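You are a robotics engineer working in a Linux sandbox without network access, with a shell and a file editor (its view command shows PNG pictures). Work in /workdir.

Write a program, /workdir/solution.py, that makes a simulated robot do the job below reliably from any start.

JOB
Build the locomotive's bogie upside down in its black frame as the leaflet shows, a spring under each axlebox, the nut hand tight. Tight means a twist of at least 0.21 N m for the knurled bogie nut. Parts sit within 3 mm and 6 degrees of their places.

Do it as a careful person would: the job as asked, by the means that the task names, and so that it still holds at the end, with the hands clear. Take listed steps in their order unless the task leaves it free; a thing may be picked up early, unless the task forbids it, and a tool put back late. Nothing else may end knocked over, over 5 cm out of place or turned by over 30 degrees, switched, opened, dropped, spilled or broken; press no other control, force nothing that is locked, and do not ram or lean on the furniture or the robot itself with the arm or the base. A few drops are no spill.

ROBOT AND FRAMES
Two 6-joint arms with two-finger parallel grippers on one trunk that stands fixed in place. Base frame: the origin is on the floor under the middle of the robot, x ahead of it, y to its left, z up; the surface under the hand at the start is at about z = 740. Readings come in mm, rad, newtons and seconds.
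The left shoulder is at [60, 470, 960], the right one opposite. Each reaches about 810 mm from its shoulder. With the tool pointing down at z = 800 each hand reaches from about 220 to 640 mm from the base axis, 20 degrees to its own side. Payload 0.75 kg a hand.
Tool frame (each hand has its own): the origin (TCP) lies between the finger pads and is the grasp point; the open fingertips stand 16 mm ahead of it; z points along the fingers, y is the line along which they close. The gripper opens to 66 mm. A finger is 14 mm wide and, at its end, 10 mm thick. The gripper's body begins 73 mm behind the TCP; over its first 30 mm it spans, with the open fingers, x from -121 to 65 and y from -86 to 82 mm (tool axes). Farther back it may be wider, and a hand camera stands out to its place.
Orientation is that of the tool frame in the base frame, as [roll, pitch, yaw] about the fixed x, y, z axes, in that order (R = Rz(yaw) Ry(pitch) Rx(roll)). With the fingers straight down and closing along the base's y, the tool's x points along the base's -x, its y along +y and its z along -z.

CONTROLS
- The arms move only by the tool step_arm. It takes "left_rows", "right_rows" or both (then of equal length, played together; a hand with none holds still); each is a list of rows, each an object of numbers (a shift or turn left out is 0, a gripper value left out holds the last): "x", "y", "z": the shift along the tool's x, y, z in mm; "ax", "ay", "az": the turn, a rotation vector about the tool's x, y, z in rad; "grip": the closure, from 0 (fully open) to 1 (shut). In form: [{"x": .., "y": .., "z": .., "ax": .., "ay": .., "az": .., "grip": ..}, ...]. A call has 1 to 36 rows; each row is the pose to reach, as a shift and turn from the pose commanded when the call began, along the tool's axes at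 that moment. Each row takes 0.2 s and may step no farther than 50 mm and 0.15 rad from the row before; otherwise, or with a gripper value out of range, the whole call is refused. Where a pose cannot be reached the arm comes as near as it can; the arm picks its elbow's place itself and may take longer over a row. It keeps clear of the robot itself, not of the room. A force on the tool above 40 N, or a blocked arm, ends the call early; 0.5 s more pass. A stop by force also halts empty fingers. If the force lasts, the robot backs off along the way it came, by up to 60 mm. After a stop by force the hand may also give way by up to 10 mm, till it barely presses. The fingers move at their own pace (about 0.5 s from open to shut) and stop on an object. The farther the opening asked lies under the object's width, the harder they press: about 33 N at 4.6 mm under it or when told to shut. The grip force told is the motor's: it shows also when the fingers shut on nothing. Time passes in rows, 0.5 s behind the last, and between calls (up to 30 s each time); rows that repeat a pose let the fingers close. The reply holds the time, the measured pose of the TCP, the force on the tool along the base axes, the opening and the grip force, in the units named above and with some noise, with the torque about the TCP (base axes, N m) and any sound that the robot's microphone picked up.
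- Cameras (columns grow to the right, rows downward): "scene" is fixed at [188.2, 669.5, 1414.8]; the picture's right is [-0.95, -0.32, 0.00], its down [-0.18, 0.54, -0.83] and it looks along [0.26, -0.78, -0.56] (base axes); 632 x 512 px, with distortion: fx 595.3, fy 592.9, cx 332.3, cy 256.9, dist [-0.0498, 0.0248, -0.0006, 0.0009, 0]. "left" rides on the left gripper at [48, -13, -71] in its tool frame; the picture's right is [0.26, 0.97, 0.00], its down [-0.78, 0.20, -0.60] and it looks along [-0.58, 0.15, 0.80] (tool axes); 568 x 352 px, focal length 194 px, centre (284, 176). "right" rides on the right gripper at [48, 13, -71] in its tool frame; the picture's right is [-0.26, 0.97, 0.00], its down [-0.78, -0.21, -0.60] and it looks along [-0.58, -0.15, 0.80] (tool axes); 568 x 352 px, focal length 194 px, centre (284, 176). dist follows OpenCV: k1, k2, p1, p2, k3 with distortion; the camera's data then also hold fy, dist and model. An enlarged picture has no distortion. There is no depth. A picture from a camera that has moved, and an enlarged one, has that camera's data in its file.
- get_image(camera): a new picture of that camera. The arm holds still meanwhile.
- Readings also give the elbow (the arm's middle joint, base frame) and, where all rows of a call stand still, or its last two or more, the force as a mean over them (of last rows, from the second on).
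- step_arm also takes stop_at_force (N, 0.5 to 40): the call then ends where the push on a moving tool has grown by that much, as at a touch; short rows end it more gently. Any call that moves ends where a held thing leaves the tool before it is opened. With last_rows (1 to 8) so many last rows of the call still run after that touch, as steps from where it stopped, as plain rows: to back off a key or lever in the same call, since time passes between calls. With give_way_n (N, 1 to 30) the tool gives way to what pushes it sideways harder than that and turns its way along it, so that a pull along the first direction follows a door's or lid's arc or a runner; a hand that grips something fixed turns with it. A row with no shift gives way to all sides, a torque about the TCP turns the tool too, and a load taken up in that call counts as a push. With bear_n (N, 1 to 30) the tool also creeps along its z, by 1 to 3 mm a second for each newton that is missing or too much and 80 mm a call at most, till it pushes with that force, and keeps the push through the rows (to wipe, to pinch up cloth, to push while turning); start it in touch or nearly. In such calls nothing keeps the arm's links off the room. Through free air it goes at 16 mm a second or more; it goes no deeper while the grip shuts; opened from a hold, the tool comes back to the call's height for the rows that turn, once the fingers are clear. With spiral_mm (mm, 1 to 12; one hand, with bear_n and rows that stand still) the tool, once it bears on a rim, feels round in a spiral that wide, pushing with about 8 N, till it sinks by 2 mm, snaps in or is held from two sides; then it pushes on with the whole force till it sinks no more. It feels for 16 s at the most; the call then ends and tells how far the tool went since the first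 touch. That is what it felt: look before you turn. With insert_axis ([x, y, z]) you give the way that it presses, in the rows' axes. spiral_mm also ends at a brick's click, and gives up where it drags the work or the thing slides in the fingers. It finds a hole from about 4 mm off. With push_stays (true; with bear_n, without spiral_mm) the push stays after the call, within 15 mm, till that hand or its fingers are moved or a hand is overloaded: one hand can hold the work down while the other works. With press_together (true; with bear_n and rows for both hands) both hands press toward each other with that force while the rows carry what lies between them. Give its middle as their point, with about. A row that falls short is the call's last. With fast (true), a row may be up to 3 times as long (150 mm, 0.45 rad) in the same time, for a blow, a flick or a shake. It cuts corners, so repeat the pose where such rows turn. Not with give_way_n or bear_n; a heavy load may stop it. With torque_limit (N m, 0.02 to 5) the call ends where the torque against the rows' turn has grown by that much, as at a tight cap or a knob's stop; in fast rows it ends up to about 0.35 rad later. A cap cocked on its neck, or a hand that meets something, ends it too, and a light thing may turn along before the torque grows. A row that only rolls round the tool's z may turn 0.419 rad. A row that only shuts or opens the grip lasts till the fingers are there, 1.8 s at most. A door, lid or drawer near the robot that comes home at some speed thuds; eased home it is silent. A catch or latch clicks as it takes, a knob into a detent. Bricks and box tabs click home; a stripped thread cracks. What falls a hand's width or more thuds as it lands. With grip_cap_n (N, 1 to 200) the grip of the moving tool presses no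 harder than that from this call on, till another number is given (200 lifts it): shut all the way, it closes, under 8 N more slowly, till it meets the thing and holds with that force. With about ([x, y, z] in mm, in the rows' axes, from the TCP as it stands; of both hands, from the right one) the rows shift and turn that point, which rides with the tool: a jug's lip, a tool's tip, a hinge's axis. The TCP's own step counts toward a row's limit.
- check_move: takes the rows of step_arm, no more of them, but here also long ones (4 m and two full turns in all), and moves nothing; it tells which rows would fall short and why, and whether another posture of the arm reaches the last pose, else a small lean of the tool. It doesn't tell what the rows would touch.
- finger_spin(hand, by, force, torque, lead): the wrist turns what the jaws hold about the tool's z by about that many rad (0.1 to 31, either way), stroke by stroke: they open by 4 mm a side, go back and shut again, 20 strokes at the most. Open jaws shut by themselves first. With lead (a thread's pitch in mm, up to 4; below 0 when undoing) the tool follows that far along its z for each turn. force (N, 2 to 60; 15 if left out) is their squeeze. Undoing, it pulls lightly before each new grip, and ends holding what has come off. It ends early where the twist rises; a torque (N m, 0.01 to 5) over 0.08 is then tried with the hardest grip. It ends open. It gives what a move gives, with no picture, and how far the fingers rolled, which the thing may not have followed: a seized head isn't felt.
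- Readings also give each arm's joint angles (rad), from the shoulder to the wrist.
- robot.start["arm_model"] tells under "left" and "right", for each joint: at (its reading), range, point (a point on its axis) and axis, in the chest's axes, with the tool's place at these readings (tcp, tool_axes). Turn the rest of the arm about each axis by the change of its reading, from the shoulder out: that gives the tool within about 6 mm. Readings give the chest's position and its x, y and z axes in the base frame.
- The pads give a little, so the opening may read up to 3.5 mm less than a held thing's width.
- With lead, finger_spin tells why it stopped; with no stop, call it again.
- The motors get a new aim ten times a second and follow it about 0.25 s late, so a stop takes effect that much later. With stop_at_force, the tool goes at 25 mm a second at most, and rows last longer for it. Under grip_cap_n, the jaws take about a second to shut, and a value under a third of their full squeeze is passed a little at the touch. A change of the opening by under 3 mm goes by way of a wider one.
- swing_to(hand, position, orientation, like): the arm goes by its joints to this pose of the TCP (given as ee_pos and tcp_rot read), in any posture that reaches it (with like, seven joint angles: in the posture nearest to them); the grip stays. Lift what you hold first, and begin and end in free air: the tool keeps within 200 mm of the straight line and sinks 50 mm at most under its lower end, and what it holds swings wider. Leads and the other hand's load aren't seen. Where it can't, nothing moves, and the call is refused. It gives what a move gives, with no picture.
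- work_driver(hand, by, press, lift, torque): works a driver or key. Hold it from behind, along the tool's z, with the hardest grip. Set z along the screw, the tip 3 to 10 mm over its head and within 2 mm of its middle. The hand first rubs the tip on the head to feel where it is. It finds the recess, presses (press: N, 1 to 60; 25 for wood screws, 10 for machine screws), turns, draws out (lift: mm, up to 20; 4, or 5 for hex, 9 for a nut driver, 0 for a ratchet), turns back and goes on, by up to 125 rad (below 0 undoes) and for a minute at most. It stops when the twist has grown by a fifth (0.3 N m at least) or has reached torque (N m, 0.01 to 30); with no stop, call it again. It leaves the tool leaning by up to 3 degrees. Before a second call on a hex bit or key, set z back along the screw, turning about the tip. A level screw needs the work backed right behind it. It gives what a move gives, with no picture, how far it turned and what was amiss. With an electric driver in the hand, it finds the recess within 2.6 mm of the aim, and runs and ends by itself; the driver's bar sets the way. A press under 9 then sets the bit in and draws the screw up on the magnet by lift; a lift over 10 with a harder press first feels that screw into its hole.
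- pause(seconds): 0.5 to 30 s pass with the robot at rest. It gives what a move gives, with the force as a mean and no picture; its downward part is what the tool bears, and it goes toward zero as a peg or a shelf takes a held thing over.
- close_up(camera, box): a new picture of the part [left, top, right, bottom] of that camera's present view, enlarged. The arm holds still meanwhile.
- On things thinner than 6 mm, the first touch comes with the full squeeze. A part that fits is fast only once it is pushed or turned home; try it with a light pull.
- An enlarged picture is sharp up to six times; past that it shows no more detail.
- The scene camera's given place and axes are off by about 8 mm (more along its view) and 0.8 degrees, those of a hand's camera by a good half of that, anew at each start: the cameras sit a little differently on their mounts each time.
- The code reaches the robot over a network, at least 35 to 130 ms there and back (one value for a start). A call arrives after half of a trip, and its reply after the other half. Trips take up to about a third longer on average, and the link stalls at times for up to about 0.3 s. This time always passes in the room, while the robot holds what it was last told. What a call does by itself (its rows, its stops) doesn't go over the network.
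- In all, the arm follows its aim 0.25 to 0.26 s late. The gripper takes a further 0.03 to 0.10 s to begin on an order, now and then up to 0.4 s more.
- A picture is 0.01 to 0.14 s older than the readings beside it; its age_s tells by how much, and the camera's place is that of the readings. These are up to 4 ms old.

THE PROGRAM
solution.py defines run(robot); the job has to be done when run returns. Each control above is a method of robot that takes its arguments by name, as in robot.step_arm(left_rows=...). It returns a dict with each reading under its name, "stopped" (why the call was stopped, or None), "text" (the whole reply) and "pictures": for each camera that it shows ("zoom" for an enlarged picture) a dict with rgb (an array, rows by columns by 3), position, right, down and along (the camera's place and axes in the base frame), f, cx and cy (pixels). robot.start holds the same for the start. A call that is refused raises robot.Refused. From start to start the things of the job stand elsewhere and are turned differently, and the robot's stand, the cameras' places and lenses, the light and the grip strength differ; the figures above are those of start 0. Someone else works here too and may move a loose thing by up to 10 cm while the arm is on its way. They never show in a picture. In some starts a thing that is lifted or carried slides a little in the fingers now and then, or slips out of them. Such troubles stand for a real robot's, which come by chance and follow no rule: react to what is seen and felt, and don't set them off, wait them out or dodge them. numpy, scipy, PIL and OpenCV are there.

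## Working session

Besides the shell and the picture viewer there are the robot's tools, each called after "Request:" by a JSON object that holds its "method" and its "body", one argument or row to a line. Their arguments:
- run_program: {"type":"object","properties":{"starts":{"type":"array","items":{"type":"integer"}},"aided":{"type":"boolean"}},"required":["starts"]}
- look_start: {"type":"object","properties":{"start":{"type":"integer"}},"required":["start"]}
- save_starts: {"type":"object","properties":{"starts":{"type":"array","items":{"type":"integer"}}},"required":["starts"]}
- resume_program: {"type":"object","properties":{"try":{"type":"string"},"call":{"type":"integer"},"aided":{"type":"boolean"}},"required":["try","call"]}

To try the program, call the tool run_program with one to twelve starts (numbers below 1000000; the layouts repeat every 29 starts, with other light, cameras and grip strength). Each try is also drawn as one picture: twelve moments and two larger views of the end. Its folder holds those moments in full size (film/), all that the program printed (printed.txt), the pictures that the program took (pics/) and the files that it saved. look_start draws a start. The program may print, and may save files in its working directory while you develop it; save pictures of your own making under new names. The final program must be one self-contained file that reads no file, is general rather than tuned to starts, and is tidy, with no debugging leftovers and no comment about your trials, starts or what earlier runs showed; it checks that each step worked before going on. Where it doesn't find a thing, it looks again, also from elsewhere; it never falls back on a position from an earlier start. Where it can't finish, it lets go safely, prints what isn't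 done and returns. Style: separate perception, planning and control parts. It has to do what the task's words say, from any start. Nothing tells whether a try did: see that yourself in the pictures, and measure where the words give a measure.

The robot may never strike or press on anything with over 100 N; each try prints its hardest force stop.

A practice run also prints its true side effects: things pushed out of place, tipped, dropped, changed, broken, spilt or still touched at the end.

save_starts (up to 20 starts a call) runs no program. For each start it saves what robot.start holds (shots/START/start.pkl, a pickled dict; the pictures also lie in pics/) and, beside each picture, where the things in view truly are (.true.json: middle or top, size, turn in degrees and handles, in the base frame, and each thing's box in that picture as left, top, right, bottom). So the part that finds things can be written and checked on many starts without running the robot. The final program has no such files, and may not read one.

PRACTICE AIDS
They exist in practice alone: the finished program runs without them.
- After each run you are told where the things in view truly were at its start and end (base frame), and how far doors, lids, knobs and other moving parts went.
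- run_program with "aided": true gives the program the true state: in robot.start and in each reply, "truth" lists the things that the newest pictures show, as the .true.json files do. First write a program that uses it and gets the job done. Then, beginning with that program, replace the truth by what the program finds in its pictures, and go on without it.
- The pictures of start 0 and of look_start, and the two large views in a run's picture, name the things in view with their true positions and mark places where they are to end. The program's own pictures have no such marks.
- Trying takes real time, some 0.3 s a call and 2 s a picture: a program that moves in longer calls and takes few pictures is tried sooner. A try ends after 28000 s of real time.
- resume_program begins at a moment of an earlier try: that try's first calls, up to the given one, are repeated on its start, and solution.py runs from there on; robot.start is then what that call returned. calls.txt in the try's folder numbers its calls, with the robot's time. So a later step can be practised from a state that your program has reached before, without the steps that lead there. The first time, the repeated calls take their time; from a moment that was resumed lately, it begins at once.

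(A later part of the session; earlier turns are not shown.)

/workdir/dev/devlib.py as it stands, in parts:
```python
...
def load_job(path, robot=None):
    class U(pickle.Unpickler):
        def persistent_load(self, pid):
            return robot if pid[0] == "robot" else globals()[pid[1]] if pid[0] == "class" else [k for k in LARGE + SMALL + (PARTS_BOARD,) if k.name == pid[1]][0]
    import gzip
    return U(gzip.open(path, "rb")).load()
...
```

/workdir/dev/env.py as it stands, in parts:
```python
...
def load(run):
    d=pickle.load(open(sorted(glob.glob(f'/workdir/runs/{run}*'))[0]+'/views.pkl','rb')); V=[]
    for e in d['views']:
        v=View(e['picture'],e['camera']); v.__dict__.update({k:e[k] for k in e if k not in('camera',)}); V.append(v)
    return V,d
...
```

```bash
cd /workdir && cat src/f_task.py
```

```text
# ======================================================================================
# Planning: how to take a part, and where to put it
# ======================================================================================

def contacts(a, b, across=(0 * EX,)):
    return np.vstack([np.linspace(a, b, 11) + shift for shift in across])


def holds_of(kind):
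    """The ways to pinch the kind: middle, closing axis, width, where the pads touch it (from the
    middle), the share of that to be covered, the depths in the hand to try, and a cost."""
    end_ring = circle(1.0, 12)
    if kind is SPRING:
        return [(0 * EZ, EY, 11.7, contacts(-6.5 * EZ, 6.5 * EZ), 0.6, (10, 11.5, 13, 14, 15), 0),
                (0 * EZ, EZ, 14.0, 5 * end_ring, 0.6, (10, 12, 14), 0.3)]
    if kind is AXLEBOX:
        upright = (-10 * EZ, 10 * EZ)
        return [(0 * EZ, EY, 18.6, contacts(*upright, (-5 * EX, 0 * EX, 5 * EX)), 0.5, (8, 11, 14, 17, 20), 0),
                (0 * EZ, EX, 30.0, contacts(*upright, (-8 * EY, 8 * EY)), 0.25, (7, 10, 13, 16, 19), 0.3)] + [
                (0 * EZ, side * EZ, 22.0, contacts(-8 * EY, 8 * EY, (-7 * EX, 7 * EX)), 0.3, (9, 12), 1.5) for side in (1, -1)]
    if kind is WASHER:
        return [(0 * EZ, EY, 22.6, contacts(-1.5 * EZ, 1.5 * EZ), 0.9, (11, 12.3, 13.6, 14.6), 0)]
    if kind is NUT:
        return [(3 * EZ, EY, 27.8, contacts(-5.5 * EZ, 5.5 * EZ), 0.85, (5, 8, 10, 12, 14), 0)] + [
            (0 * EZ, side * EZ, 18.0, 7 * end_ring, 0.5, (6, 9, 12), 0.3) for side in (1, -1)]
    if kind is WHEEL_SET:
        return [(z * EZ, EY, 13.0, contacts(-4 * EZ, 4 * EZ), 0.6, (6,), 0.06 * abs(z)) for z in (0, 7)] + [
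            (vec(31, 0, 47.5), side * EZ, 11.0, contacts(-4 * EX, 4 * EX), 0.6, (2,), 3.0) for side in (1, -1)]
    if kind is KEEP_PLATE:
        return [(y * EY, EX, 44.0, contacts(-3.5 * EZ, 3.5 * EZ), 0.9, (8, 10.5, 13), 0.04 * abs(y)) for y in (0, 8, -8)] + [
            (vec(x, 30, -2.3), side * EY, 12.0, contacts(-4 * EX, 4 * EX), 0.6, (9, 12, 14.5), 1 + 0.02 * abs(x))
            for x in (-45, -35, 35, 45) for side in (1, -1)]
    if kind is FRAME:
        return [(vec(x, 30, 42), side * EY, 11.8, contacts(-4 * EZ, 4 * EZ), 0.6, (4,), 0.01 * abs(x))
                for x in (-38, -25, 25, 38) for side in (1, -1)]
    return [(vec(x, y, 13), closing, 7.0, contacts(-2 * EZ, 2 * EZ), 0.4, (14.2,), 0.01 * abs(y))
            for x, y in PEGS for closing in circle(1.0, 12)]


@functools.lru_cache(maxsize=None)
def grasps_of(kind):
    """All grasps of the kind: the tool's poses in the part's axes, the widths and the costs."""
    tools, widths, costs = [], [], []
    for middle, closing, width, touched, wanted, depths, cost in holds_of(kind):
        first = unit(np.cross(closing, EX if abs(closing[0]) < 0.5 else EY))
        for angle in np.radians(np.arange(0, 360, 7.5)):
            along = turn(angle * closing) @ first
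            axes = np.c_[np.cross(closing, along), closing, along]
            for aside, depth in itertools.product((0, 2.5, -2.5, 4.5, -4.5, 6.5, -6.5) if kind in SMALL else (0,), depths):
                x, _, z = (touched @ axes + (aside, 0, depth)).T
                covered = np.clip(np.minimum(7 - np.abs(x), TIP - z) / 4, 0, 1).mean() / wanted
                if covered > 0.2:
                    tools.append(pose(middle - axes @ (aside, 0, depth), axes))
                    widths.append(width)
                    costs.append(cost + 0.06 * abs(aside) + 0.01 * depth + 3 * max(0.0, 1 - covered) ** 2)
    tools = (kind.twins[:, None] @ np.array(tools)).reshape(-1, 4, 4)
    distinct = np.unique(tools[:, :3].reshape(-1, 12).round(2) + 0.0, axis=0, return_index=True)[1]
    return tools[distinct], np.take(widths, distinct, mode="wrap"), np.take(costs, distinct, mode="wrap")


def lies_lengthwise(kind, place):
    """Whether it is a small part that, as it lies, has to be met from a certain side."""
    return kind in SMALL and kind.rests[kind.rest_of(place)[0]][1] > 0


def skewed_grasps(kind, place):
    """Grasps that meet the lying part askew. They will do to bring it nearer, but not to turn or fit it."""
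    grasps, widths, costs = grasps_of(kind)
    up, skews = kind.rest_of(place)[1], np.radians((-30, -20, -10, 10, 20, 30))
    level = np.abs(grasps[:, :3, 1] @ up) < 0.3
    return (np.concatenate([pose(rotation=turn(skew * up)) @ grasps[level] for skew in skews]),
            np.concatenate([widths[level] + kind.shape.radius * abs(skew) for skew in skews]),
            np.concatenate([costs[level] + 1 + 4 * abs(skew) for skew in skews]))


def squared(kind, place):
    """The same pose, a round part being spun so that its y axis lies level."""
    if len(kind.twins) == len(TWOFOLD):
        return place
    axis = place[:3, 2]
    level = unit(np.cross(axis, EZ if abs(axis[2]) < 0.999 else EX))
    return pose(place[:3, 3], np.c_[np.cross(level, axis), level, axis])


def aligned(kind, place, like):
    """The same pose, as the twin that is turned least from the other pose."""
    twins = place @ kind.twins
    place = twins[np.einsum("nij,ij->n", twins[:, :3, :3], like[:3, :3]).argmax()]
    if len(kind.twins) == len(TWOFOLD):
        return place
    return pose(place[:3, 3], swing(like[:3, 2], place[:3, 2]) @ like[:3, :3])


def stances(kind, rest):
    """The part's orientations in that rest, but for turns about the vertical."""
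    turned = pose(rotation=kind.lying(kind.rests[rest][0], 0)) @ kind.twins
    return turned[np.unique(turned[:, 2, :3].round(3) + 0.0, axis=0, return_index=True)[1]]


@functools.lru_cache(maxsize=None)
def underside(kind, rest):
    """Points on the part's lower side, as it lies in that rest on the origin."""
    place = stances(kind, rest)[0]
    box = apply(place, kind.shape.box_corners)
    axes = [np.linspace(a, b, 2 + int((b - a) / step)) for a, b, step in zip(box.min(0), box.max(0), (8, 8, 3))]
    points = np.stack(np.meshgrid(*axes), -1).reshape(-1, 3)
    points = points[kind.shape.distance(apply(inverse(place), points)) < 2.5]
    return points[np.unique(points[:, :2], axis=0, return_index=True)[1]] - box[:, 2].min() * EZ


def lean_of(tools):
    return np.arccos(np.clip(-tools[..., 2, 2], -1, 1))


def posture_cost(chain, tools, weight=0.0):
    """Prefers an upright hand clear of the robot's body, joints clear of their limits and an elbow that is well bent."""
    q = chain.joints(tools)
    slack = np.minimum(q - JOINT_LOW, JOINT_HIGH - q).min(-1)
    wrist, off_platform = tools[..., :2, 3] - HAND * tools[..., :2, 2], platform_gap(tools)
    possible = (slack > 0.02) & (np.linalg.norm(wrist, axis=-1) > 235) & (wrist[..., 0] > 190) & (off_platform > 6)
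    cost = 1.5 * lean_of(tools) ** 2 + 3 * np.maximum(0.15 - slack, 0) + 0.02 * np.abs(q[..., 5]) + 0.15 * q[..., 3] ** 2
    cost += 0.1 * np.maximum(26 - off_platform, 0)
    cost += (0.4 + 0.1 * weight) * (np.maximum(false_force(q, weight) - 23, 0) / 6) ** 2
    excess = overload(q, weight) + 0.1
    return np.where(possible, cost + (excess > 0) * (0.8 + 0.5 * excess), np.inf)


def crowding(clearance, least):
    cost = 6 / np.maximum(clearance, 1.0) ** 2 - 6 / FAR ** 2 + 6 * np.maximum(1 - clearance, 0)
    return np.where(clearance > least, cost, np.inf)


def cheapest(costs, count):
    """The indices of the lowest finite costs."""
    order = np.argpartition(costs, min(count, len(costs) - 1))[:count]
    return order[np.isfinite(costs[order])]


def sorts_of(poses, millimetres):
    """One pose of each sort, as indices, and the sort of each pose; within a sort, they are so near to each other."""
    keys = np.c_[poses[:, :3, :3].reshape(-1, 9) * 10, poses[:, :3, 3] / millimetres].round() + 0.0
    _, typical, sort = np.unique(keys, True, True, axis=0)
    return typical, sort.ravel()


class Seat:
    """A place in the frame: a part's pose there, and how far above it the part first meets the frame
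    (clear), has to be in line (entry), would slide home by itself (guided) and is to be let go (drop)."""

    def __init__(self, kind, position, clear, entry, guided, drop=0.0):
        self.kind, self.position = kind, vec(*position)
        self.clear, self.entry, self.guided, self.drop = clear, entry, guided, drop
        self.yaws = {WHEEL_SET: (90, 270), WASHER: range(0, 360, 45), NUT: range(0, 360, 45)}.get(kind, (0, 180))
        self.pose = pose(position, kind.lying(kind.rests[0][0], rad(self.yaws[0])))
        self.part, self.attempts = None, 0


def seats_in_order():
    return ([Seat(SPRING, (x, y, 21), 38, 7, 3.1) for x, y in SLOTS] + [Seat(AXLEBOX, (x, y, 39), 24, 24, 13) for x, y in SLOTS]
            + [Seat(WHEEL_SET, (x, 0, 41.3), 50, 14.3, 11.6, 8.5) for x in (60, -60)]
            + [Seat(KEEP_PLATE, (0, 0, 56), 31, 26, 3.1), Seat(WASHER, (0, 0, 62), 18, 18, 10, 4.5), Seat(NUT, (0, 0, 73), 14, 14, 10.1, 7)])


class Move:
    """One pick and place: the tool's pose in the part's axes, and the part's pose where it is let go."""

    def __init__(self, arm, part, start, grasp, width, openings, goal, seat, cost):
        self.arm, self.part, self.start, self.grasp, self.width = arm, part, start, grasp, width
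        self.opening, self.release = openings
        self.goal, self.seat, self.cost = goal, seat, cost
        self.askew = False

    @property
    def pick(self):
        return self.start @ self.grasp

    def is_held(self):
        return self.width - 4.5 - 0.55 * self.askew * self.part.kind.shape.radius < self.arm.gap < self.width + 2.5


APPROACH, MOST_LEAN = 18.0, rad(53)


def hover_over(kind, tools):
    return raised(backed(tools, APPROACH), 24 if kind in SMALL else 50)


class Planner:
    """Chooses arm, grasp and placing for the parts, with a stop on the way where one move won't do."""

    STOP_COST, GOOD_COST, POOR_COST = 1.2, 2.2, 9.2
    ROOM_TO_TAKE, ROOM_TO_LEAVE = -0.3, 1.0
    DRAGS, MOST_DRAG = np.vstack([circle(15, 12), circle(29, 12)]), 33.0

    def __init__(self, stock, left, right):
        self.stock, self.left, self.right = stock, left, right
        self.mishaps, self.dragged = [], {FRAME: 0 * EX, PARTS_BOARD: 0 * EX}

    def pose_cost(self, arm, tools, kind):
        """The cost of the postures, and of being like those in which something went wrong."""
        costs = posture_cost(arm.chain, tools, kind.weight)
        for failed in self.mishaps:
            alike = (tools[..., :3, :3] * failed[:3, :3]).sum((-1, -2)) > 2.9
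            costs += 2.5 * alike * (np.linalg.norm(tools[..., :3, 3] - failed[:3, 3], axis=-1) < 30)
        return costs

    def placing_cost(self, arm, tools, kind, seat):
        """The same, but a seat needs a shoulder that can still lift its load."""
        strain = np.maximum(overload(arm.chain.joints(tools), kind.weight) + 0.1, 0) if seat else 0
        return self.pose_cost(arm, tools, kind) + 8 * strain

    def picks(self, arm, kind, start, others, askew):
        """The grasps that the arm reaches above the ground and whose pads are free, with their widths and first costs."""
        grasps, widths, costs = skewed_grasps(kind, start) if askew else grasps_of(kind)
        keep = grasps[:, :3, 2] @ start[2, :3] < -math.cos(MOST_LEAN)
        keep[keep] = others.clearance(start @ grasps[keep], widths[keep] + 4.6, PAD_CORNERS) > self.ROOM_TO_TAKE
        grasps, widths, costs = grasps[keep], widths[keep], costs[keep]
        height = others.height(start @ grasps, widths + 8)
        costs = costs + self.pose_cost(arm, start @ grasps, kind) + 0.2 * np.maximum(3 - height, 0)
        keep = np.isfinite(costs) & (height > 0.4)
        return grasps[keep], widths[keep], costs[keep]

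    def taking(self, arm, kind, tools, widths, room, others):
        """The cost of what stands near each pick, and the opening that leaves most room."""
        openings = np.minimum(widths[:, None] + 2 * vec(7, 4, 2.3), OPENING)
        clear = np.array([room.clearance(tools, gaps, FINGER_SKIN) for gaps in openings.T])
        opening = openings[np.arange(len(tools)), (clear + 0.05 * openings.T * (clear > 1.0)).argmax(0)]
        clear, hover = clear.max(0), hover_over(kind, tools)
        good = np.flatnonzero(clear > self.ROOM_TO_TAKE)
        if len(good):
            way = [(room, tools, opening, BODY_SKIN), (room, backed(tools, APPROACH / 2), opening, FINGER_SKIN),
                   (room, backed(tools, APPROACH), opening, slice(None)), (others, raised(tools, 12), widths, FINGER_SKIN)]
            clear[good] = np.min([clear[good]] + [space.clearance(poses[good], gaps[good], skin) for space, poses, gaps, skin in way], 0)
        reached = arm.chain.slack(np.array([hover, raised(tools, 25)])).min(0) > -0.08
        return np.where(reached, crowding(clear, self.ROOM_TO_TAKE), np.inf), opening

    def leaving(self, arm, kind, tools, widths, room, rise):
        """The cost of what stands near each placing, and the opening to let go with."""
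        openings = np.minimum(widths[:, None] + 2 * (vec(10, 4.5) if kind is WHEEL_SET else vec(4.5, 2.5)), OPENING)
        clear = np.array([room.clearance(tools, gaps, FINGER_SKIN) for gaps in openings.T])
        choice = (clear[0] < np.minimum(clear[1], 3.0)).astype(int)
        clear = clear[choice, np.arange(len(tools))]
        good = np.flatnonzero(clear > self.ROOM_TO_LEAVE)
        if len(good):
            clear[good] = np.minimum(clear[good], room.clearance(tools[good], widths[good]))
        reached = arm.chain.slack(raised(tools, rise)) > 0
        return np.where(reached, crowding(clear, self.ROOM_TO_LEAVE) + 0.3 * choice, np.inf), openings[np.arange(len(tools)), choice]

    def settings(self, kind, grasps, widths, ways, rest, seat):
        """The ways to set the grasped part down about the origin: the grasp's index, the part's pose, a cost."""
        index, way = np.nonzero(lean_of(ways @ grasps[:, None]) < MOST_LEAN + rad(20))
        places, costs = ways[way], np.zeros(len(index))
        if not len(index):
            return index, places, costs
        if kind.rests[rest][1] == 0:
            closing = (places @ grasps[index])[:, :2, 1]
            places[:, :3, :3] = Rotation.from_euler("z", np.arctan2(*closing.T)[:, None]).as_matrix() @ places[:, :3, :3]
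        tools = places @ grasps[index]
        if seat:
            keep = lean_of(tools) < rad(40)
            if kind is NUT:
                keep = (lean_of(tools) < rad(1)) & (np.linalg.norm(tools[:, :2, 3], axis=1) < 0.5)
            return index[keep], raised(places[keep], seat.drop), 2 * lean_of(tools[keep]) ** 2
        steep = np.flatnonzero((lean_of(tools) > rad(25)) & (np.abs(tools[:, 2, 1]) < 0.05) & (kind in SMALL))
        hinges = unit(np.cross(tools[steep, :3, 2], -EZ))
        for tilt in (rad(10), rad(20)) if len(steep) else ():
            tipped = places[steep]
            tipped[:, :3, :3] = Rotation.from_rotvec(tilt * hinges).as_matrix() @ tipped[:, :3, :3]
            index, places = np.r_[index, index[steep]], np.concatenate([places, tipped])
            costs = np.r_[costs, np.full(len(steep), 12 * tilt ** 2)]
< truncated lines 272-331 >
... may leave the part, and their costs.

        The right hand has to reach them, unless the part is only taken away from some points.
        """
        kind, room, spots = part.kind, self.stock.room(part, *ignoring), GRID[4::8, 4::8].reshape(-1, 2)
        reach = {a: np.linalg.norm(spots - a.chain.shoulder[:2], axis=1) for a in (arm, self.right)}
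        costs = (np.maximum(reach[self.right] - 555, 0) / 50) ** 2
        costs = (np.minimum(costs, 5) if len(away_from) else costs) + (np.maximum(reach[arm] - 570, 0) / 90) ** 2
        costs += np.linalg.norm(spots - part.middle[:2], axis=1) / 500 + 30 / (at(room.ground.room, spots) + 1)
        costs += np.maximum(330 - np.minimum(np.linalg.norm(spots, axis=1), reach[arm]), 0) / 40
        costs += 5 * np.maximum(1 - np.linalg.norm(spots - self.stock.frame.middle[:2], axis=1) / (150 + kind.shape.radius), 0)
        for point in away_from:
            costs += 8 * (np.linalg.norm(spots - point[:2], axis=1) < 70 + kind.shape.radius)
        usable = (costs < 12) & at(room.ground.open, spots) & (room.ground.beyond_board(spots) < 340)
        spots, costs = np.c_[spots[usable], room.ground.level(spots[usable])], costs[usable]
        turns, under = np.array([rot_z(rad(yaw)) for yaw in range(0, 360, 15)]), underside(kind, rest)
        feet, rest_of_it = (spots[:, None, None] + under[which] @ turns.transpose(0, 2, 1) for which in (under[:, 2] < 12, under[:, 2] >= 12))
        free = at(room.free, feet).min(2) * (room.ground.level(feet) == spots[:, None, None, 2]).all(2)
        free *= (rest_of_it[..., 2] + 6 > np.maximum(at(room.skyline, rest_of_it), at(room.ground.canopy, rest_of_it) + FAR)).all(2)
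        costs = costs[:, None] + np.where(free > 7, 12 / np.maximum(free, 1), np.inf)
        sites, site_costs = [], []
        while len(sites) < 110 and np.isfinite(costs).any():
            best = costs.min(1).argmin()
            for yaw in np.flatnonzero(np.isfinite(costs[best])):
                sites.append(pose(spots[best], turns[yaw]))
                site_costs.append(costs[best, yaw])
            costs[np.linalg.norm(spots - spots[best], axis=1) < 45] = np.inf
        return np.array(sites), np.array(site_costs)

    def onto_table(self, part, start, rest, away_from=(), ignoring=(), askew=False):
        """For each arm that can, its best move of the part to a free place, where it is to lie in that rest."""
        for arm in (self.right, self.left):
            if norm(start[:2, 3] - arm.chain.shoulder[:2]) < 790:
                sites = self.free_sites(arm, part, rest, away_from, ignoring)
                move = self.best_move(arm, part, start, rest, *sites, ignoring=ignoring, askew=askew)
                if move:
                    yield move

    def plan(self, part, seat, start=None, stops=2, ignoring=()):
        """The first move of the cheapest way into the seat with so many stops at most, and that way's cost."""
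        start = part.pose if start is None else start
        best = self.into_frame(part, start, seat, ignoring=ignoring)
        best, cost = (best, best.cost) if best else (None, np.inf)
        lies = part.kind.rest_of(start)[0]
        ways = [(0, 0, False, self.GOOD_COST)] * (stops > 0)
        if stops > 1:
            ways += [(rest, 1, False, self.POOR_COST) for rest in {lies, 1 if lies else 0}]
            ways += [(lies, 1, True, self.POOR_COST)] * lies_lengthwise(part.kind, start)
        for rest, more_stops, askew, good_enough in ways:
            for move in self.onto_table(part, start, rest, ignoring=ignoring, askew=askew) if cost > good_enough else ():
                if move.cost + self.STOP_COST < cost:
                    onward = self.plan(part, seat, levelled(part.kind, move.goal), more_stops, ignoring)[1]
                    if move.cost + self.STOP_COST + onward < cost:
                        best, cost = move, move.cost + self.STOP_COST + onward
        return best, cost

    def clearing(self, part, away_from):
        """The cheapest move of the part, as it lies, away from the points, or None.

        The right arm is preferred, since the places that both arms reach are few.
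        """
        rest = part.kind.rest_of(part.pose)[0]
        moves = list(self.onto_table(part, part.pose, rest, away_from))
        if lies_lengthwise(part.kind, part.pose) and all(move.cost > self.POOR_COST / 2 for move in moves):
            moves += self.onto_table(part, part.pose, rest, away_from, askew=True)
        return min(moves, key=lambda move: move.cost + 3 * (move.arm is self.left), default=None)

    def gripping(self, part, askew=False):
        """A cheap way to take hold of the part, as a move that leads nowhere, or None."""
        kind, start, others, moves = part.kind, squared(part.kind, part.pose), self.stock.room(part), []
        room = others if kind is PARTS_BOARD else others.with_body(kind.shape, start)
        for arm in (self.right, self.left):
            if norm((part.middle - arm.chain.shoulder)[:2]) < 790:
                grasps, widths, costs = self.picks(arm, kind, start, others, askew)
                tried = np.argsort(costs)[np.unique(np.geomspace(1, len(costs), 200).astype(int)) - 1] if len(costs) else []
                if len(tried):
                    more, openings = self.taking(arm, kind, start @ grasps[tried], widths[tried], room, others)
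                    best = (costs[tried] + more).argmin()
                    moves.append(Move(arm, part, start, grasps[tried[best]], widths[tried[best]], (openings[best],) * 2,
                                      None, None, costs[tried[best]] + more[best]))
        return min((move for move in moves if np.isfinite(move.cost)), key=lambda move: move.cost, default=None)

    def difficulty(self, part, kind=FRAME, shift=0 * EX):
        """The cost of taking hold of the part in any way, supposing that no other loose part were
        there, and that the frame or the board lay elsewhere by the shift."""
        supposed, stock = copy.copy(self), Stock(copy.copy(self.stock.ground))
        stock.parts = [copy.copy(other) for other in self.stock.parts if other not in self.stock.loose()] + [part]
        stock.relocate(kind, shifted(stock.frame.pose if kind is FRAME else stock.ground.board, shift))
        supposed.stock, supposed.mishaps = stock, [] if shift.any() else self.mishaps
        moves = [supposed.gripping(part, askew) for askew in {False, lies_lengthwise(part.kind, part.pose)}]
        return min((move.cost for move in moves if move), default=np.inf)

    def drags(self, thing):
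        """The shifts that leave the frame or the board near its first place, each with the parts that are in its way."""
        stock, ground, is_board = self.stock, self.stock.ground, thing.kind is PARTS_BOARD
        standing = [part for part in stock.parts if part is not thing and not (ground.beyond_board(part.middle) < 0 if is_board else part.seat)]
        wheeled = any(part.kind is WHEEL_SET for part in stock.riders())
        half = BOARD_HALF if is_board else BOGIE_HALF if wheeled else FRAME.shape.high[:2]
        rim = skin_of((*-half, 6), (*half, 7), 5)
        rim = apply(thing.pose, rim[(np.abs(rim[:, :2]) > half - 1).any(1)])

        def gap(part, shift):
            if part.kind in SMALL and stock.in_frame(part):
                return thing.kind.shape.distance(apply(inverse(thing.pose) @ part.pose, part.kind.shape.vertices) - shift @ thing.pose[:3, :3]).min()
            return part.kind.shape.distance(apply(inverse(part.pose), rim + shift)).min()

        for shift in self.DRAGS:
            met = [part for part in standing if min(gap(part, shift * k / 5) for k in range(1, 6)) < min(gap(part, 0 * EX) - 0.5, 3)]
            clear = is_board or ground.beyond_board(rim + shift).min() > min(ground.beyond_board(rim).min() - 0.5, 3)
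            clear = clear and at(ground.open, rim + shift).sum() >= at(ground.open, rim).sum() and stock.frame not in met
            if clear and norm(self.dragged[thing.kind] + shift) < self.MOST_DRAG:
                yield shift, met

    def dragging(self, part):
        """A short drag of the frame or the board that makes a part on the table much easier to take, or a
        move that clears the way for it; or None."""
        stock, best, in_the_way = self.stock, None, []
        if stock.ground.float_of(*part.body) > 3 or stock.ground.beyond_board(part.middle) < 0:
            return None
        wanted = min(self.difficulty(part) - 3, self.POOR_COST + 2)
        for thing in (stock.frame, Part(PARTS_BOARD, Fit(stock.ground.board, 1.0, 0))) if wanted > 1.5 else ():
            start = thing.pose
            move = thing.kind.shape.distance(apply(inverse(start), part.middle[None]))[0] < 45 and self.gripping(thing)
            for shift, met in sorted(self.drags(thing), key=lambda drag: len(drag[1])) if move else ():
                cost = 0.7 * len(met) + norm(shift) / 60
                if cost + 0.5 < wanted and part not in met and move.arm.chain.slack(shifted(move.pick, shift)) > 0:
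                    cost += self.difficulty(part, thing.kind, shift)
                    log("  drag?", thing.kind.name, shift, len(met), cost)  # DEV
                    if cost < wanted:
                        best, wanted, in_the_way, move.goal = move, cost, met, shifted(start, shift)
        return next(filter(None, (self.clearing(other, [other.middle]) for other in in_the_way)), None) if in_the_way else best

    def unblocking(self, part, seat, worth):
        """A move that takes away a thing which keeps the part from a way cheaper than worth, or None."""
        near = [other for other in self.stock.loose() if other is not part]
        wanted, cost = self.plan(part, seat, ignoring=near) if near else (None, np.inf)
        if not cost < worth:
            return None
        gap = {other: min(norm(other.middle - place[:3, 3]) for place in (wanted.start, wanted.goal)) for other in near}
        near = sorted((other for other in near if gap[other] < 240), key=lambda other: gap[other] - other.kind.shape.radius)
        for other in near[::-1]:
            rest = [thing for thing in near if thing is not other]
            move, its_cost = self.plan(part, seat, ignoring=rest)
            if its_cost < cost + 2:
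                near, wanted = rest, move
        hand = [backed(tool, distance)[:3, 3] for tool in (wanted.pick, wanted.goal @ wanted.grasp) for distance in (0, 120)]
        return next(filter(None, (self.clearing(other, hand) for other in near)), None)

    def making_room(self, seat):
        """A move that takes away a part astray in the frame, or one that the wheels would shut in; or None."""
        frame = self.stock.frame
        for part in self.stock.loose():
            points = np.abs(apply(inverse(frame.pose) @ part.pose, part.kind.shape.vertices)[:, :2])
            under_wheels = seat.kind is WHEEL_SET and (points - BOGIE_HALF).max(1).min() < (20 if part.kind in SMALL else 4)
            astray = self.stock.in_frame(part)
            move = self.clearing(part, [frame.middle]) if under_wheels or astray else None
            if (under_wheels or astray) and (not move or move.cost > self.POOR_COST):
                move = self.dragging(part) or move
            if astray and not move:
                move = self.undoing(part)
            if move:
                return move
        return None

    def undoing(self, part):
        """A move that takes off the topmost of the fitted parts which shut in this one, or None."""
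        if any(other.kind in LARGE and self.stock.in_frame(other) for other in self.stock.loose()):
            return None
        for kind, reach in ((WASHER, 200), (KEEP_PLATE, 200), (WHEEL_SET, 90), (AXLEBOX, 30)):
            covers = [other for other in self.stock.of(kind) if other.seat and norm((other.middle - part.middle)[:2]) < reach]
            if covers:
                return self.clearing(min(covers, key=lambda other: norm(other.middle - part.middle)), [self.stock.frame.middle])
        return None

    def next_move(self, seat):
        """The move that best furthers the filling of the seat, or None."""
        move, ways = self.making_room(seat), []
        if move:
            return move
        parts = [part for part in self.stock.loose() if part.kind is seat.kind]
        for part in sorted(parts, key=lambda part: norm(part.middle - self.right.chain.shoulder) + 100 * part.misses):
            move, cost = self.plan(part, seat)
            if cost < self.POOR_COST:
                return move
            ways.append((cost, part, move))
        ways.sort(key=lambda way: way[0])
        moves = itertools.chain((self.unblocking(part, seat, cost - 5) for cost, part, _ in ways),
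                                (self.dragging(part) for _, part, _ in ways), (move for _, _, move in ways))
        return next(filter(None, moves), None)

    def pressing(self, part):
        """The pose of the shut right hand with its tips on the middle of a wheel set's axle, or None."""
        arm, top = self.right, part.middle + 6.5 * EZ
        tools = np.array([backed(pose(top, pointing(rad(yaw), rad(lean), arm.chain.bearing(top))), TIP)
                          for yaw in range(0, 360, 15) for lean in (0, 10, 20, 30)])
        clear = self.stock.room().clearance(raised(tools, 8), np.zeros(len(tools)))
        costs = posture_cost(arm.chain, tools) + posture_cost(arm.chain, raised(tools, 35)) + crowding(clear, 1.0)
        costs += np.abs(tools[:, :3, 1] @ part.pose[:3, 2])
        return tools[costs.argmin()] if np.isfinite(costs.min()) else None

    def adapt(self, move):
        """Keep the move's grasp for the part as now seen; tells whether that is still a good one."""
        part = move.part
        start = aligned(part.kind, part.pose, move.start)
        change, move.start = difference(start, move.start), start
        if norm(change[:3]) > 25 or norm(change[3:]) > rad(25):
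            return False
        others = self.stock.room(part)
        room, pick, widths = others.with_body(part.kind.shape, start), move.pick[None], vec(move.width)
        cost, opening = self.taking(move.arm, part.kind, pick, widths, room, others)
        move.opening, height = opening[0], room.height(pick, opening)[0]
        log("  adapt", change * np.r_[1, 1, 1, 57, 57, 57], cost, height)  # DEV
        return cost[0] < max(6.0, move.cost + 2) and height > -0.5 and move.arm.chain.slack(move.pick) > 0

    def setting_aside(self, held):
        """A move that puts what the hand holds on a free place, or else back where it lay."""
        part = held.part
        for rest in range(len(part.kind.rests)):
            move = self.best_move(held.arm, part, held.start, rest, *self.free_sites(held.arm, part, rest), held=held)
            if move:
                return move
        held.goal, held.release, held.seat = held.start, held.opening, None
        return held
```

```bash
cd /workdir && sed -n 270,333p src/f_task.py; grep -n 'PLAN axlebox right table' runs/053_start17/log.txt | head -4 | cut -c1-100
```

```text
            index, places = np.r_[index, index[steep]], np.concatenate([places, tipped])
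            costs = np.r_[costs, np.full(len(steep), 12 * tilt ** 2)]
        places = raised(places, -(places[:, 2, :3] @ kind.shape.vertices.T).min(1))
        tools = places @ grasps[index]
        lowest = (hand_points(tools, widths[index] + 9, OUTERMOST)[..., 2] - 2 * SKIN_ROOM[OUTERMOST]).min(1)
        drop = np.maximum(1.0 - lowest, 0)
        keep = (drop < (7 if kind is KEEP_PLATE else 5)) & (lean_of(tools) < MOST_LEAN)
        return index[keep], raised(places, drop)[keep], (costs + 0.4 * drop)[keep]

    def best_move(self, arm, part, start, rest, sites, site_costs, seat=None, held=None, ignoring=(), askew=False):
        """The cheapest move of the part from the start onto one of the sites (level poses), or None.

        Reach is reckoned for all pairs of grasp and site; the room around them only for the most
        promising ones. With held (a move under way), the grasp is given.
        """
        kind, start = part.kind, squared(part.kind, start)
        others = self.stock.room(part, *ignoring)
        room = others.with_body(kind.shape, start)
        grasps, widths, costs = (held.grasp[None], vec(held.width), vec(0)) if held else self.picks(arm, kind, start, others, askew)
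        ways = pose(rotation=levelled(kind, start)[:3, :3])[None] if askew else stances(kind, rest)
        index, places, extra = self.settings(kind, grasps, widths, ways, rest, seat)
        if not len(index) or not len(sites):
            return None
        on_site = places @ grasps[index]
        samples, alike = sorts_of(on_site, 0.2)
        typical, sort = sorts_of(on_site[samples], 0.2 if seat else 40)
        placing = (self.placing_cost(arm, sites @ on_site[samples[typical], None], kind, seat) + site_costs)[sort]
        rise = seat.clear + 8 - seat.drop if seat else 25
        opening, release = np.full(len(grasps), held.opening if held else np.nan), np.full(placing.shape, np.nan)
        for effort in itertools.count():
            picking, unseen = costs[index] + extra, np.isnan(opening[index])
            hoped, checked = picking + placing.min(1)[alike], np.where(np.isnan(release), np.inf, placing)
            known = np.where(unseen, np.inf, picking + checked.min(1)[alike])
            if known.min() <= hoped.min() + 0.05 * effort or effort > 40:
                break
            if unseen[hoped.argmin()]:
                batch = np.unique(index[cheapest(np.where(unseen, hoped, np.inf), 60 + 12 * effort)])
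                more, opening[batch] = self.taking(arm, kind, start @ grasps[batch], widths[batch], room, others)
                costs[batch] += more
            else:
                lead = np.full(len(samples), np.inf)
                np.minimum.at(lead, alike[~unseen], picking[~unseen])
                batch = cheapest(np.where(np.isnan(release), lead[:, None] + placing, np.inf).ravel(), 60 + 12 * effort)
                batch = sample, site = np.unravel_index(batch, placing.shape)
                tools = sites[site] @ on_site[samples[sample]]
                more, release[batch] = self.leaving(arm, kind, tools, widths[index[samples[sample]]], others, rise)
                placing[batch] = self.placing_cost(arm, tools, kind, seat) + site_costs[site] + more
        row = known.argmin()
        if np.isinf(known[row]):
            return None
        chosen, site = index[row], checked[alike[row]].argmin()
        move = Move(arm, part, start, grasps[chosen], widths[chosen], (opening[chosen], release[alike[row], site]),
                    sites[site] @ places[row], seat, known[row] - 0.8 * site_costs[site])
        move.askew = held.askew if held else askew
        return move

    def into_frame(self, part, start, seat, **options):
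        sites = np.array([self.stock.frame.pose @ pose(seat.position, rot_z(rad(yaw))) for yaw in seat.yaws])
        return self.best_move(self.right, part, start, 0, sites, np.zeros(len(sites)), seat, **options)

    def free_sites(self, arm, part, rest, away_from=(), ignoring=()):
        """Bare level places where the arm may leave the part, and their costs.

        The right hand has to reach them, unless the part is only taken away from some points.
465:PLAN axlebox right table  [276.54 -24.92 749.34] [384.  -16.  759.3] cost 0.76 lean [0.27 0.  ] 
494:PLAN axlebox right table  [ 483.93 -207.23  749.33] [ 464.   -256.    752.45] cost 3.21 lean [37
524:PLAN axlebox right table  [383.98 -16.34 759.3 ] [384.   -16.   762.45] cost 2.93 lean [37.5 42.
537:PLAN axlebox right table  [383.98 -16.34 759.3 ] [384.   -16.   762.45] cost 2.93 lean [37.5 42.
```

```bash
cd /workdir && sed -n 478,530p runs/053_start17/log.txt | cut -c1-200; cat dev/devlib.py | head -120
```

```text
    ease [0.97 2.82 0.  ] [0.11 0.54 1.7 ] [-4.4, -9.5, 3.4] 0
      rows 293 right 2  [276.65 -26.48 757.59] 29.2
  grip -1.7 29.2 30.0 [-0.11 -0.33 -1.7   0.18 -0.38 -0.12]
      rows 294 right 4  [276.76 -26.01 767.3 ] 29.2
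      rows 295 right 27  [385.11 -12.18 798.08] 29.0
    view 96 f 584
  held 0.59 512 [-0.4  -0.12  2.31  0.38  0.53 -0.21] true-fit [-0.28 -0.54 -0.07] tilt 90/1
      rows 297 right 4  [385.48 -16.18 780.36] 29.0
      rows 298 right 2  [384.11 -16.26 776.38] 29.0
    ease [-1.53 -0.3  -4.5 ] [-0.16 -0.23 -6.48] [0.5, 0.5, 3.5] 0
      rows 299 right 2  [384.34 -16.13 772.99] 29.0
    ease [-0.16 -0.23 -4.5 ] [-0.39 -0.35 -3.09] [1.1, 0.1, 2.8] 0
      rows 300 right 2  [383.94 -16.83 770.28] 29.0
    ease [-0.39 -0.35 -3.09] [ 0.01  0.35 -0.38] [-8.1, -11.5, 4.8] 0
      rows 301 right 2  [382.85 -15.94 770.39] 38.8
      rows 302 right 5  [382.79 -14.7  792.87] 38.8
PLAN axlebox right table  [ 483.93 -207.23  749.33] [ 464.   -256.    752.45] cost 3.21 lean [37.3 42.5] 30.0 44.0 39.0 [ 0.  0. 16.] t 510.0 cpu 81.9
      rows 303 right 2  [381.86 -16.19 793.24] 56.2
      rows 304 right 20  [ 469.64 -225.58  801.63] 56.2
    view 97 f 470
  sight 0.65 True [ 485.19 -205.07  749.37] [1.25 2.16 0.04] true [ 484.13 -207.13  749.  ] tilt 90
  adapt [ 1.25  2.16  0.04  0.12 -0.18  0.2 ] [0.14] 3.54
      rows 306 right 2  [ 471.72 -223.47  801.22] 44.2
      rows 307 right 5  [ 473.6  -218.59  765.51] 44.2
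      rows 308 right 2  [ 478.22 -214.18  766.39] 44.2
    ease [ 6.35  5.31 -3.45] [ 1.73  0.89 -4.33] [2.5, 1.6, -5.1] 1
      rows 309 right 2  [ 479.22 -214.74  764.42] 44.1
    ease [ 1.73  0.89 -4.33] [ 0.73  1.45 -2.36] [-13.8, -9.6, 17.1] 0
      rows 310 right 2  [ 478.87 -210.51  767.2 ] 44.2
    ease [ 0.73  1.45 -2.36] [ 1.08 -2.78 -5.14] [-13.5, -10.4, 17.6] 1
      rows 311 right 2  [ 478.52 -209.48  768.06] 44.2
    ease [ 1.08 -2.78 -5.  ] [ 1.43 -3.81 -6.  ] [-14.1, -10.2, 17.8] 2
  grip 6.0 44.2 30.0 [ -1.43   3.81   6.   -17.87 -12.12  -2.21]
      rows 312 right 2  [ 478.53 -209.44  767.97] 44.1
      rows 313 right 4  [ 469.05 -212.89  783.47] 44.1
  !! 314 step_arm None {'right hand out of reach, approached as far as the arm can': 'row 32 (row 32: joint 4 at its end (1 is at the shoulder); short by 24.0 mm and 0.14 rad)'}
      rows 314 right 35  [457.8  -63.9  976.12] 44.1
  !! 315 step_arm None {'right hand out of reach, approached as far as the arm can': 'row 3 (row 3: joint 4 at its end (1 is at the shoulder); short by 11.0 mm and 0.087 rad)'}
      rows 315 right 6  [451.61 -56.15 980.11] 44.1
  !! 316 step_arm None {'right hand out of reach, approached as far as the arm can': 'row 3 (row 3: joint 4 at its end (1 is at the shoulder); short by 5.0 mm and 0.07 rad)'}
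      rows 316 right 7  [449.28 -54.17 982.42] 44.1
  !! 317 step_arm None {'right hand out of reach, approached as far as the arm can': 'row 3 (row 3: joint 4 at its end (1 is at the shoulder); short by 18.0 mm and 0.07 rad)'}
      rows 317 right 7  [447.84 -52.49 987.84] 44.1
  !! 318 step_arm None {'right hand out of reach, approached as far as the arm can': 'row 3 (row 3: joint 4 at its end (1 is at the shoulder); short by 2.0 mm and 0.052 rad)'}
      rows 318 right 8  [444.19 -49.23 991.44] 44.1
TROUBLE the arm was stopped on its way
PLAN axlebox right table  [383.98 -16.34 759.3 ] [384.   -16.   762.45] cost 2.93 lean [37.5 42.5] 30.0 44.0 39.0 [ 0.  0. 16.] t 538.8 cpu 84.1
      rows 319 right 2  [444.19 -49.13 991.94] 55.8
  !! 320 step_arm None {'right hand out of reach, approached as far as the arm can': 'row 4 (row 4: joint 4 at its end (1 is at the shoulder); short by 3.0 mm and 0.07 rad)'}
      rows 320 right 35  [440.58 -45.09 991.55] 55.8
  !! 321 step_arm None {'right hand out of reach, approached as far as the arm can': 'row 4 (row 4: joint 4 at its end (1 is at the shoulder); short by 2.0 mm and 0.07 rad)'}
      rows 321 right 36  [436.51 -40.34 983.55] 55.8
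  !! 322 step_arm None {'right hand out of reach, approached as far as the arm can': 'row 5 (row 5: joint 4 at its end (1 is at the shoulder); short by 3.0 mm and 0.07 rad)'}

import pickle, time, os, sys
np.set_printoptions(precision=2, suppress=True, linewidth=250)
TAG, STATE = [""], dict(n=0, calls=0, truth=[], fits=0)
cpu = lambda: round(time.process_time(), 1)
def log(*a):
    a = [round(float(x), 2) if isinstance(x, (float, np.floating)) else x for x in a]
    with open("log.txt", "a") as f: print(*a, file=f)
def keep_view(view, picture):
    STATE["n"] += 1; view.n = STATE["n"]; STATE["view"] = view
    with open("views%02d.pks" % (STATE["n"] // 60), "ab") as f:
        pickle.dump(dict(n=view.n, picture={**picture, "rgb": cv2.imencode(".png", picture["rgb"])[1]}, camera=view.camera, tool=view.tool, joints=view.joints, gap=view.gap, side=view.side), f)
    log("    view", view.n, "f %.0f" % view.f)
def note_lag(arm, aim, moved, trust, way):
    with open("lags.pks", "ab") as f: pickle.dump((arm.side, STATE["calls"], arm.read.copy(), aim, moved, arm.heading.copy(), arm.load, trust, len(way), arm.reply[arm.side + "_force"]), f)
def note_fit(view, kind, fit):
    with open("fits.pks", "ab") as f: pickle.dump((view.n, kind.name, fit.pose, fit.score, [(getattr(s, "label", None), p) for s, p, _ in view.screens]), f)
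for _k in LARGE + SMALL: _k.shape.label = _k.name
NAMES = {'bogie frame': 'frame', 'bogie spring': 'spring', 'bronze axlebox': 'axlebox', 'wheel set': 'wheel set', 'keep plate': 'keep plate', 'thick washer': 'washer', 'knurled bogie nut': 'nut'}
def truth_near(part, job):
    T = STATE["truth"]
    if "board" not in STATE: return ""
    M = job.stock.ground.board @ inverse(flat_pose(*STATE["board"][:2], 0))
    c = [(apply(M, t["centre"]), t) for t in T if NAMES.get(t["name"]) == part.kind.name]
    if not c: return ""
    p, t = min(c, key=lambda e: norm(e[0] - part.middle))
    out = "true %s tilt %s" % (p, t["tilt"])
    F = [t for t in T if t["name"] == "bogie frame"]
    if F and norm(vec(*t['centre'])[:2] - F[0]['centre'][:2]) < 110: out += " in frame %s" % apply(inverse(flat_pose(*F[0]["centre"][:2], rad(F[0]["yaw"]))), t["centre"])
    return out
def truth_held(part, job, view, fit):
    if "board" not in STATE: return ""
    M = job.stock.ground.board @ inverse(flat_pose(*STATE["board"][:2], 0))
    c = [(apply(M, t["centre"]), t) for t in STATE["truth"] if NAMES.get(t["name"]) == part.kind.name]
    if not c: return ""
    p, t = min(c, key=lambda e: norm(e[0] - part.middle))
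    return "true-fit %s tilt %s/%.0f" % ((p - fit.pose[:3, 3]) @ view.tool[:3, :3], t["tilt"], np.degrees(part.kind.rest_of(fit.pose)[2]))
def nut_turn():
    T = {t["name"]: t for t in STATE["truth"]}
    return "turn %.0f frame %.0f" % ((T["knurled bogie nut"]["yaw"] - T["bogie frame"]["yaw"]) % 360, T["bogie frame"]["yaw"]) if "knurled bogie nut" in T and "bogie frame" in T else ""
def measure_tightness(job, move):
    if "board" not in STATE: return
    arm = move.arm; job.grip_anew(move); q0 = arm.read[5]; out = []
    for k in range(12):
        arm.play_rows([arm.aim @ pose(rotation=rot_z(0.025))] * 3)
        out.append("%.3f/%.2f/%s" % (arm.read[5] - q0, arm.reply[arm.side + "_torque"][2], nut_turn()[5:].replace(" frame ", ",")))
    log("  TIGHT", " ".join(out))
    arm.lose_aim()
CHAOS, WATCH = {}, [2700, 1000]
def chaos(job, move):
    rng = STATE.setdefault("rng", np.random.default_rng(int(abs(job.stock.ground.board[0, 3]) * 1000)))
    kind, arm = move.part.kind, move.arm
    done = STATE.setdefault("drops", {}).get(id(move.seat), 0)
    if done >= (2 if kind in (WASHER, NUT) else 1): return
    STATE["drops"][id(move.seat)] = done + 1
    if rng.random() >= CHAOS.get(kind.name, 0): return
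    shift = job.stock.frame.pose[:3, :3] @ (rng.uniform(-1, 1, 3) * (40, 28, 0))
    arm.go_straight(shifted(arm.tool, shift + 10 * EZ))
    log("CHAOS", kind.name, apply(inverse(job.stock.frame.pose) @ arm.tool @ inverse(move.grasp), (0, 0, 0)))
    arm.open_to(min(66, move.width + 12)); arm.open_to(0)
    job.feel_hold(move)
class _P(pickle.Pickler):
    def persistent_id(self, o):
        if isinstance(o, Kind): return ("kind", o.name)
        if isinstance(o, Spy): return ("robot", 0)
        if type(o) is type and o.__name__ in ("Job", "Arm", "Chain", "Stock", "Ground", "Part", "Seat", "Move", "Planner", "Calibration") : return ("class", o.__name__)
def load_job(path, robot=None):
    class U(pickle.Unpickler):
        def persistent_load(self, pid):
            return robot if pid[0] == "robot" else globals()[pid[1]] if pid[0] == "class" else [k for k in LARGE + SMALL + (PARTS_BOARD,) if k.name == pid[1]][0]
    import gzip
    return U(gzip.open(path, "rb")).load()
def checkpoint(job, tag=""):
    import gzip
    with gzip.open("job_%04d%s.pk" % (STATE["calls"], tag), "wb", compresslevel=1) as f: _P(f).dump(job)
class Spy:
    def __init__(self, robot): self.robot, self.start, self.Refused = robot, robot.start, robot.Refused; self.note(robot.start)
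    def note(self, r):
        if r.get("truth"):
            STATE["truth"] = r["truth"]
            for t in r["truth"]:
                if t["name"] in NAMES or "parts board" in t["name"]: STATE.setdefault("all", {})[t["name"], tuple(np.round(np.array(t["centre"]) / 3))] = t
            for t in r["truth"]:
                if t["name"] == "bogie parts board": STATE["board"] = t["centre"]
        r.pop("truth", None)
    def __getattr__(self, name):
        def call(**k):
            STATE["calls"] += 1
            r = getattr(self.robot, name)(**k); self.note(r)
            if (r.get("time_s", 0) > WATCH[0] or cpu() > WATCH[1]) and not STATE.get("barked"):
                STATE["barked"] = True; log("END watchdog"); raise RuntimeError("watchdog")
            odd = {key: r[key] for key in r if not key.startswith(("left_", "right_", "chest")) and key not in ("text", "stopped", "time_s", "pictures", "taken") and "joints allow" not in key and "times; it" not in key and "stops so far" not in key and "stopped in" not in key}
            if odd or r["stopped"]: log("  !!", STATE["calls"], name, r["stopped"] and r["stopped"][:75], odd)
            return r
        return call
RESUME = None  #R
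def resumed(robot):
    spy = Spy(robot)
    if RESUME: job = load_job(RESUME, spy); STATE["calls"] = int(os.path.basename(RESUME)[4:8])
    else: job = Job(spy)
    for a in (job.left, job.right):
        if not hasattr(a, "load"): a.load = 0.0; a.sag -= DROOP * a.chain.rates(a.read)[2]
    job.robot = job.left.robot = job.right.robot = spy
    return job
```

```bash
cd /workdir && cat > /tmp/l.py <<'E'
exec(open('/workdir/dev/env.py').read())
import pickle
f=open('runs/053_start17/lags.pks','rb')
while True:
    try: r=pickle.load(f)
    except EOFError: break
    if 300<=r[1]<=315: print(r[1], 'read',r[2].round(3),'aim',r[3].round(3),r[4].astype(int),r[9])
j=load_job('runs/053_start17/job_0318trouble.pk')
a=j.right; print(a.read,a.offsets,a.trim,a.sag)
E
python3 /tmp/l.py; python3 - <<'E'
import pickle
s=pickle.load(open('/workdir/shots/0/start.pkl','rb'))
print(s['arm_model']['right']['range'], s['arm_model']['right']['at'])
E
```

```text
300 read [ 0.95  0.96  1.   -0.02  1.18 -0.68] aim [ 0.96  0.96  1.02 -0.01  1.17 -0.68] [0 1 0 0 1 0] [-8.1, -11.5, 4.8]
302 read [ 0.96  0.93  0.99 -0.01  1.22 -0.68] aim [ 0.96  0.9   1.   -0.01  1.22 -0.68] [0 1 1 0 1 0] [8.7, 12.4, -6.2]
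304 read [ 0.4   0.49  2.    1.26  0.38 -1.82] aim [ 0.4   0.5   2.01  1.29  0.37 -1.86] [1 1 1 1 1 1] [2.8, 0.5, 3.7]
307 read [ 0.41  0.59  1.98  1.49  0.35 -2.06] aim [ 0.41  0.6   1.97  1.49  0.35 -2.07] [1 1 1 1 1 1] [-6.8, -3.4, 6.8]
308 read [ 0.5   0.58  1.98  1.45  0.14 -2.03] aim [ 0.5   0.56  1.97  1.49  0.14 -2.07] [1 1 0 0 1 0] [2.5, 1.6, -5.1]
309 read [ 0.54  0.58  1.98  1.45  0.04 -2.04] aim [ 0.55  0.59  1.97  1.49  0.03 -2.07] [1 1 0 0 1 0] [-13.8, -9.6, 17.1]
310 read [ 0.58  0.57  1.98 -1.66  0.05  1.06] aim [ 0.58  0.59  1.97  1.49 -0.06 -2.07] [1 1 0 0 1 0] [-13.5, -10.4, 17.6]
311 read [ 0.6   0.57  1.98 -1.65  0.09  1.06] aim [ 0.6   0.59  1.97 -1.65  0.1   1.07] [1 1 0 0 1 0] [-14.1, -10.2, 17.8]
313 read [ 0.6   0.51  2.02 -1.46  0.1   0.85] aim [ 0.61  0.5   2.03 -1.45  0.1   0.85] [1 1 1 1 1 1] [8.4, 4.7, -9.6]
[ 0.85  0.66  0.84 -0.08  1.45  2.18] [-0.01 -0.01 -0.    0.03 -0.    0.05] [ 0.   -0.    0.    0.01 -0.   -0.01] [-0.    0.03  0.01  0.   -0.   -0.  ]
[[-3.05433, 3.05433], [-1.81514, 1.22173], [0.0, 0.0], [0.03491, 3.10669], [-3.05433, 3.05433], [-1.8326, 2.19911], [-3.05433, 3.05433]] [0.72466, 0.19199, 0.0, 1.51372, -0.00035, 1.45211, 0.72065]
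```

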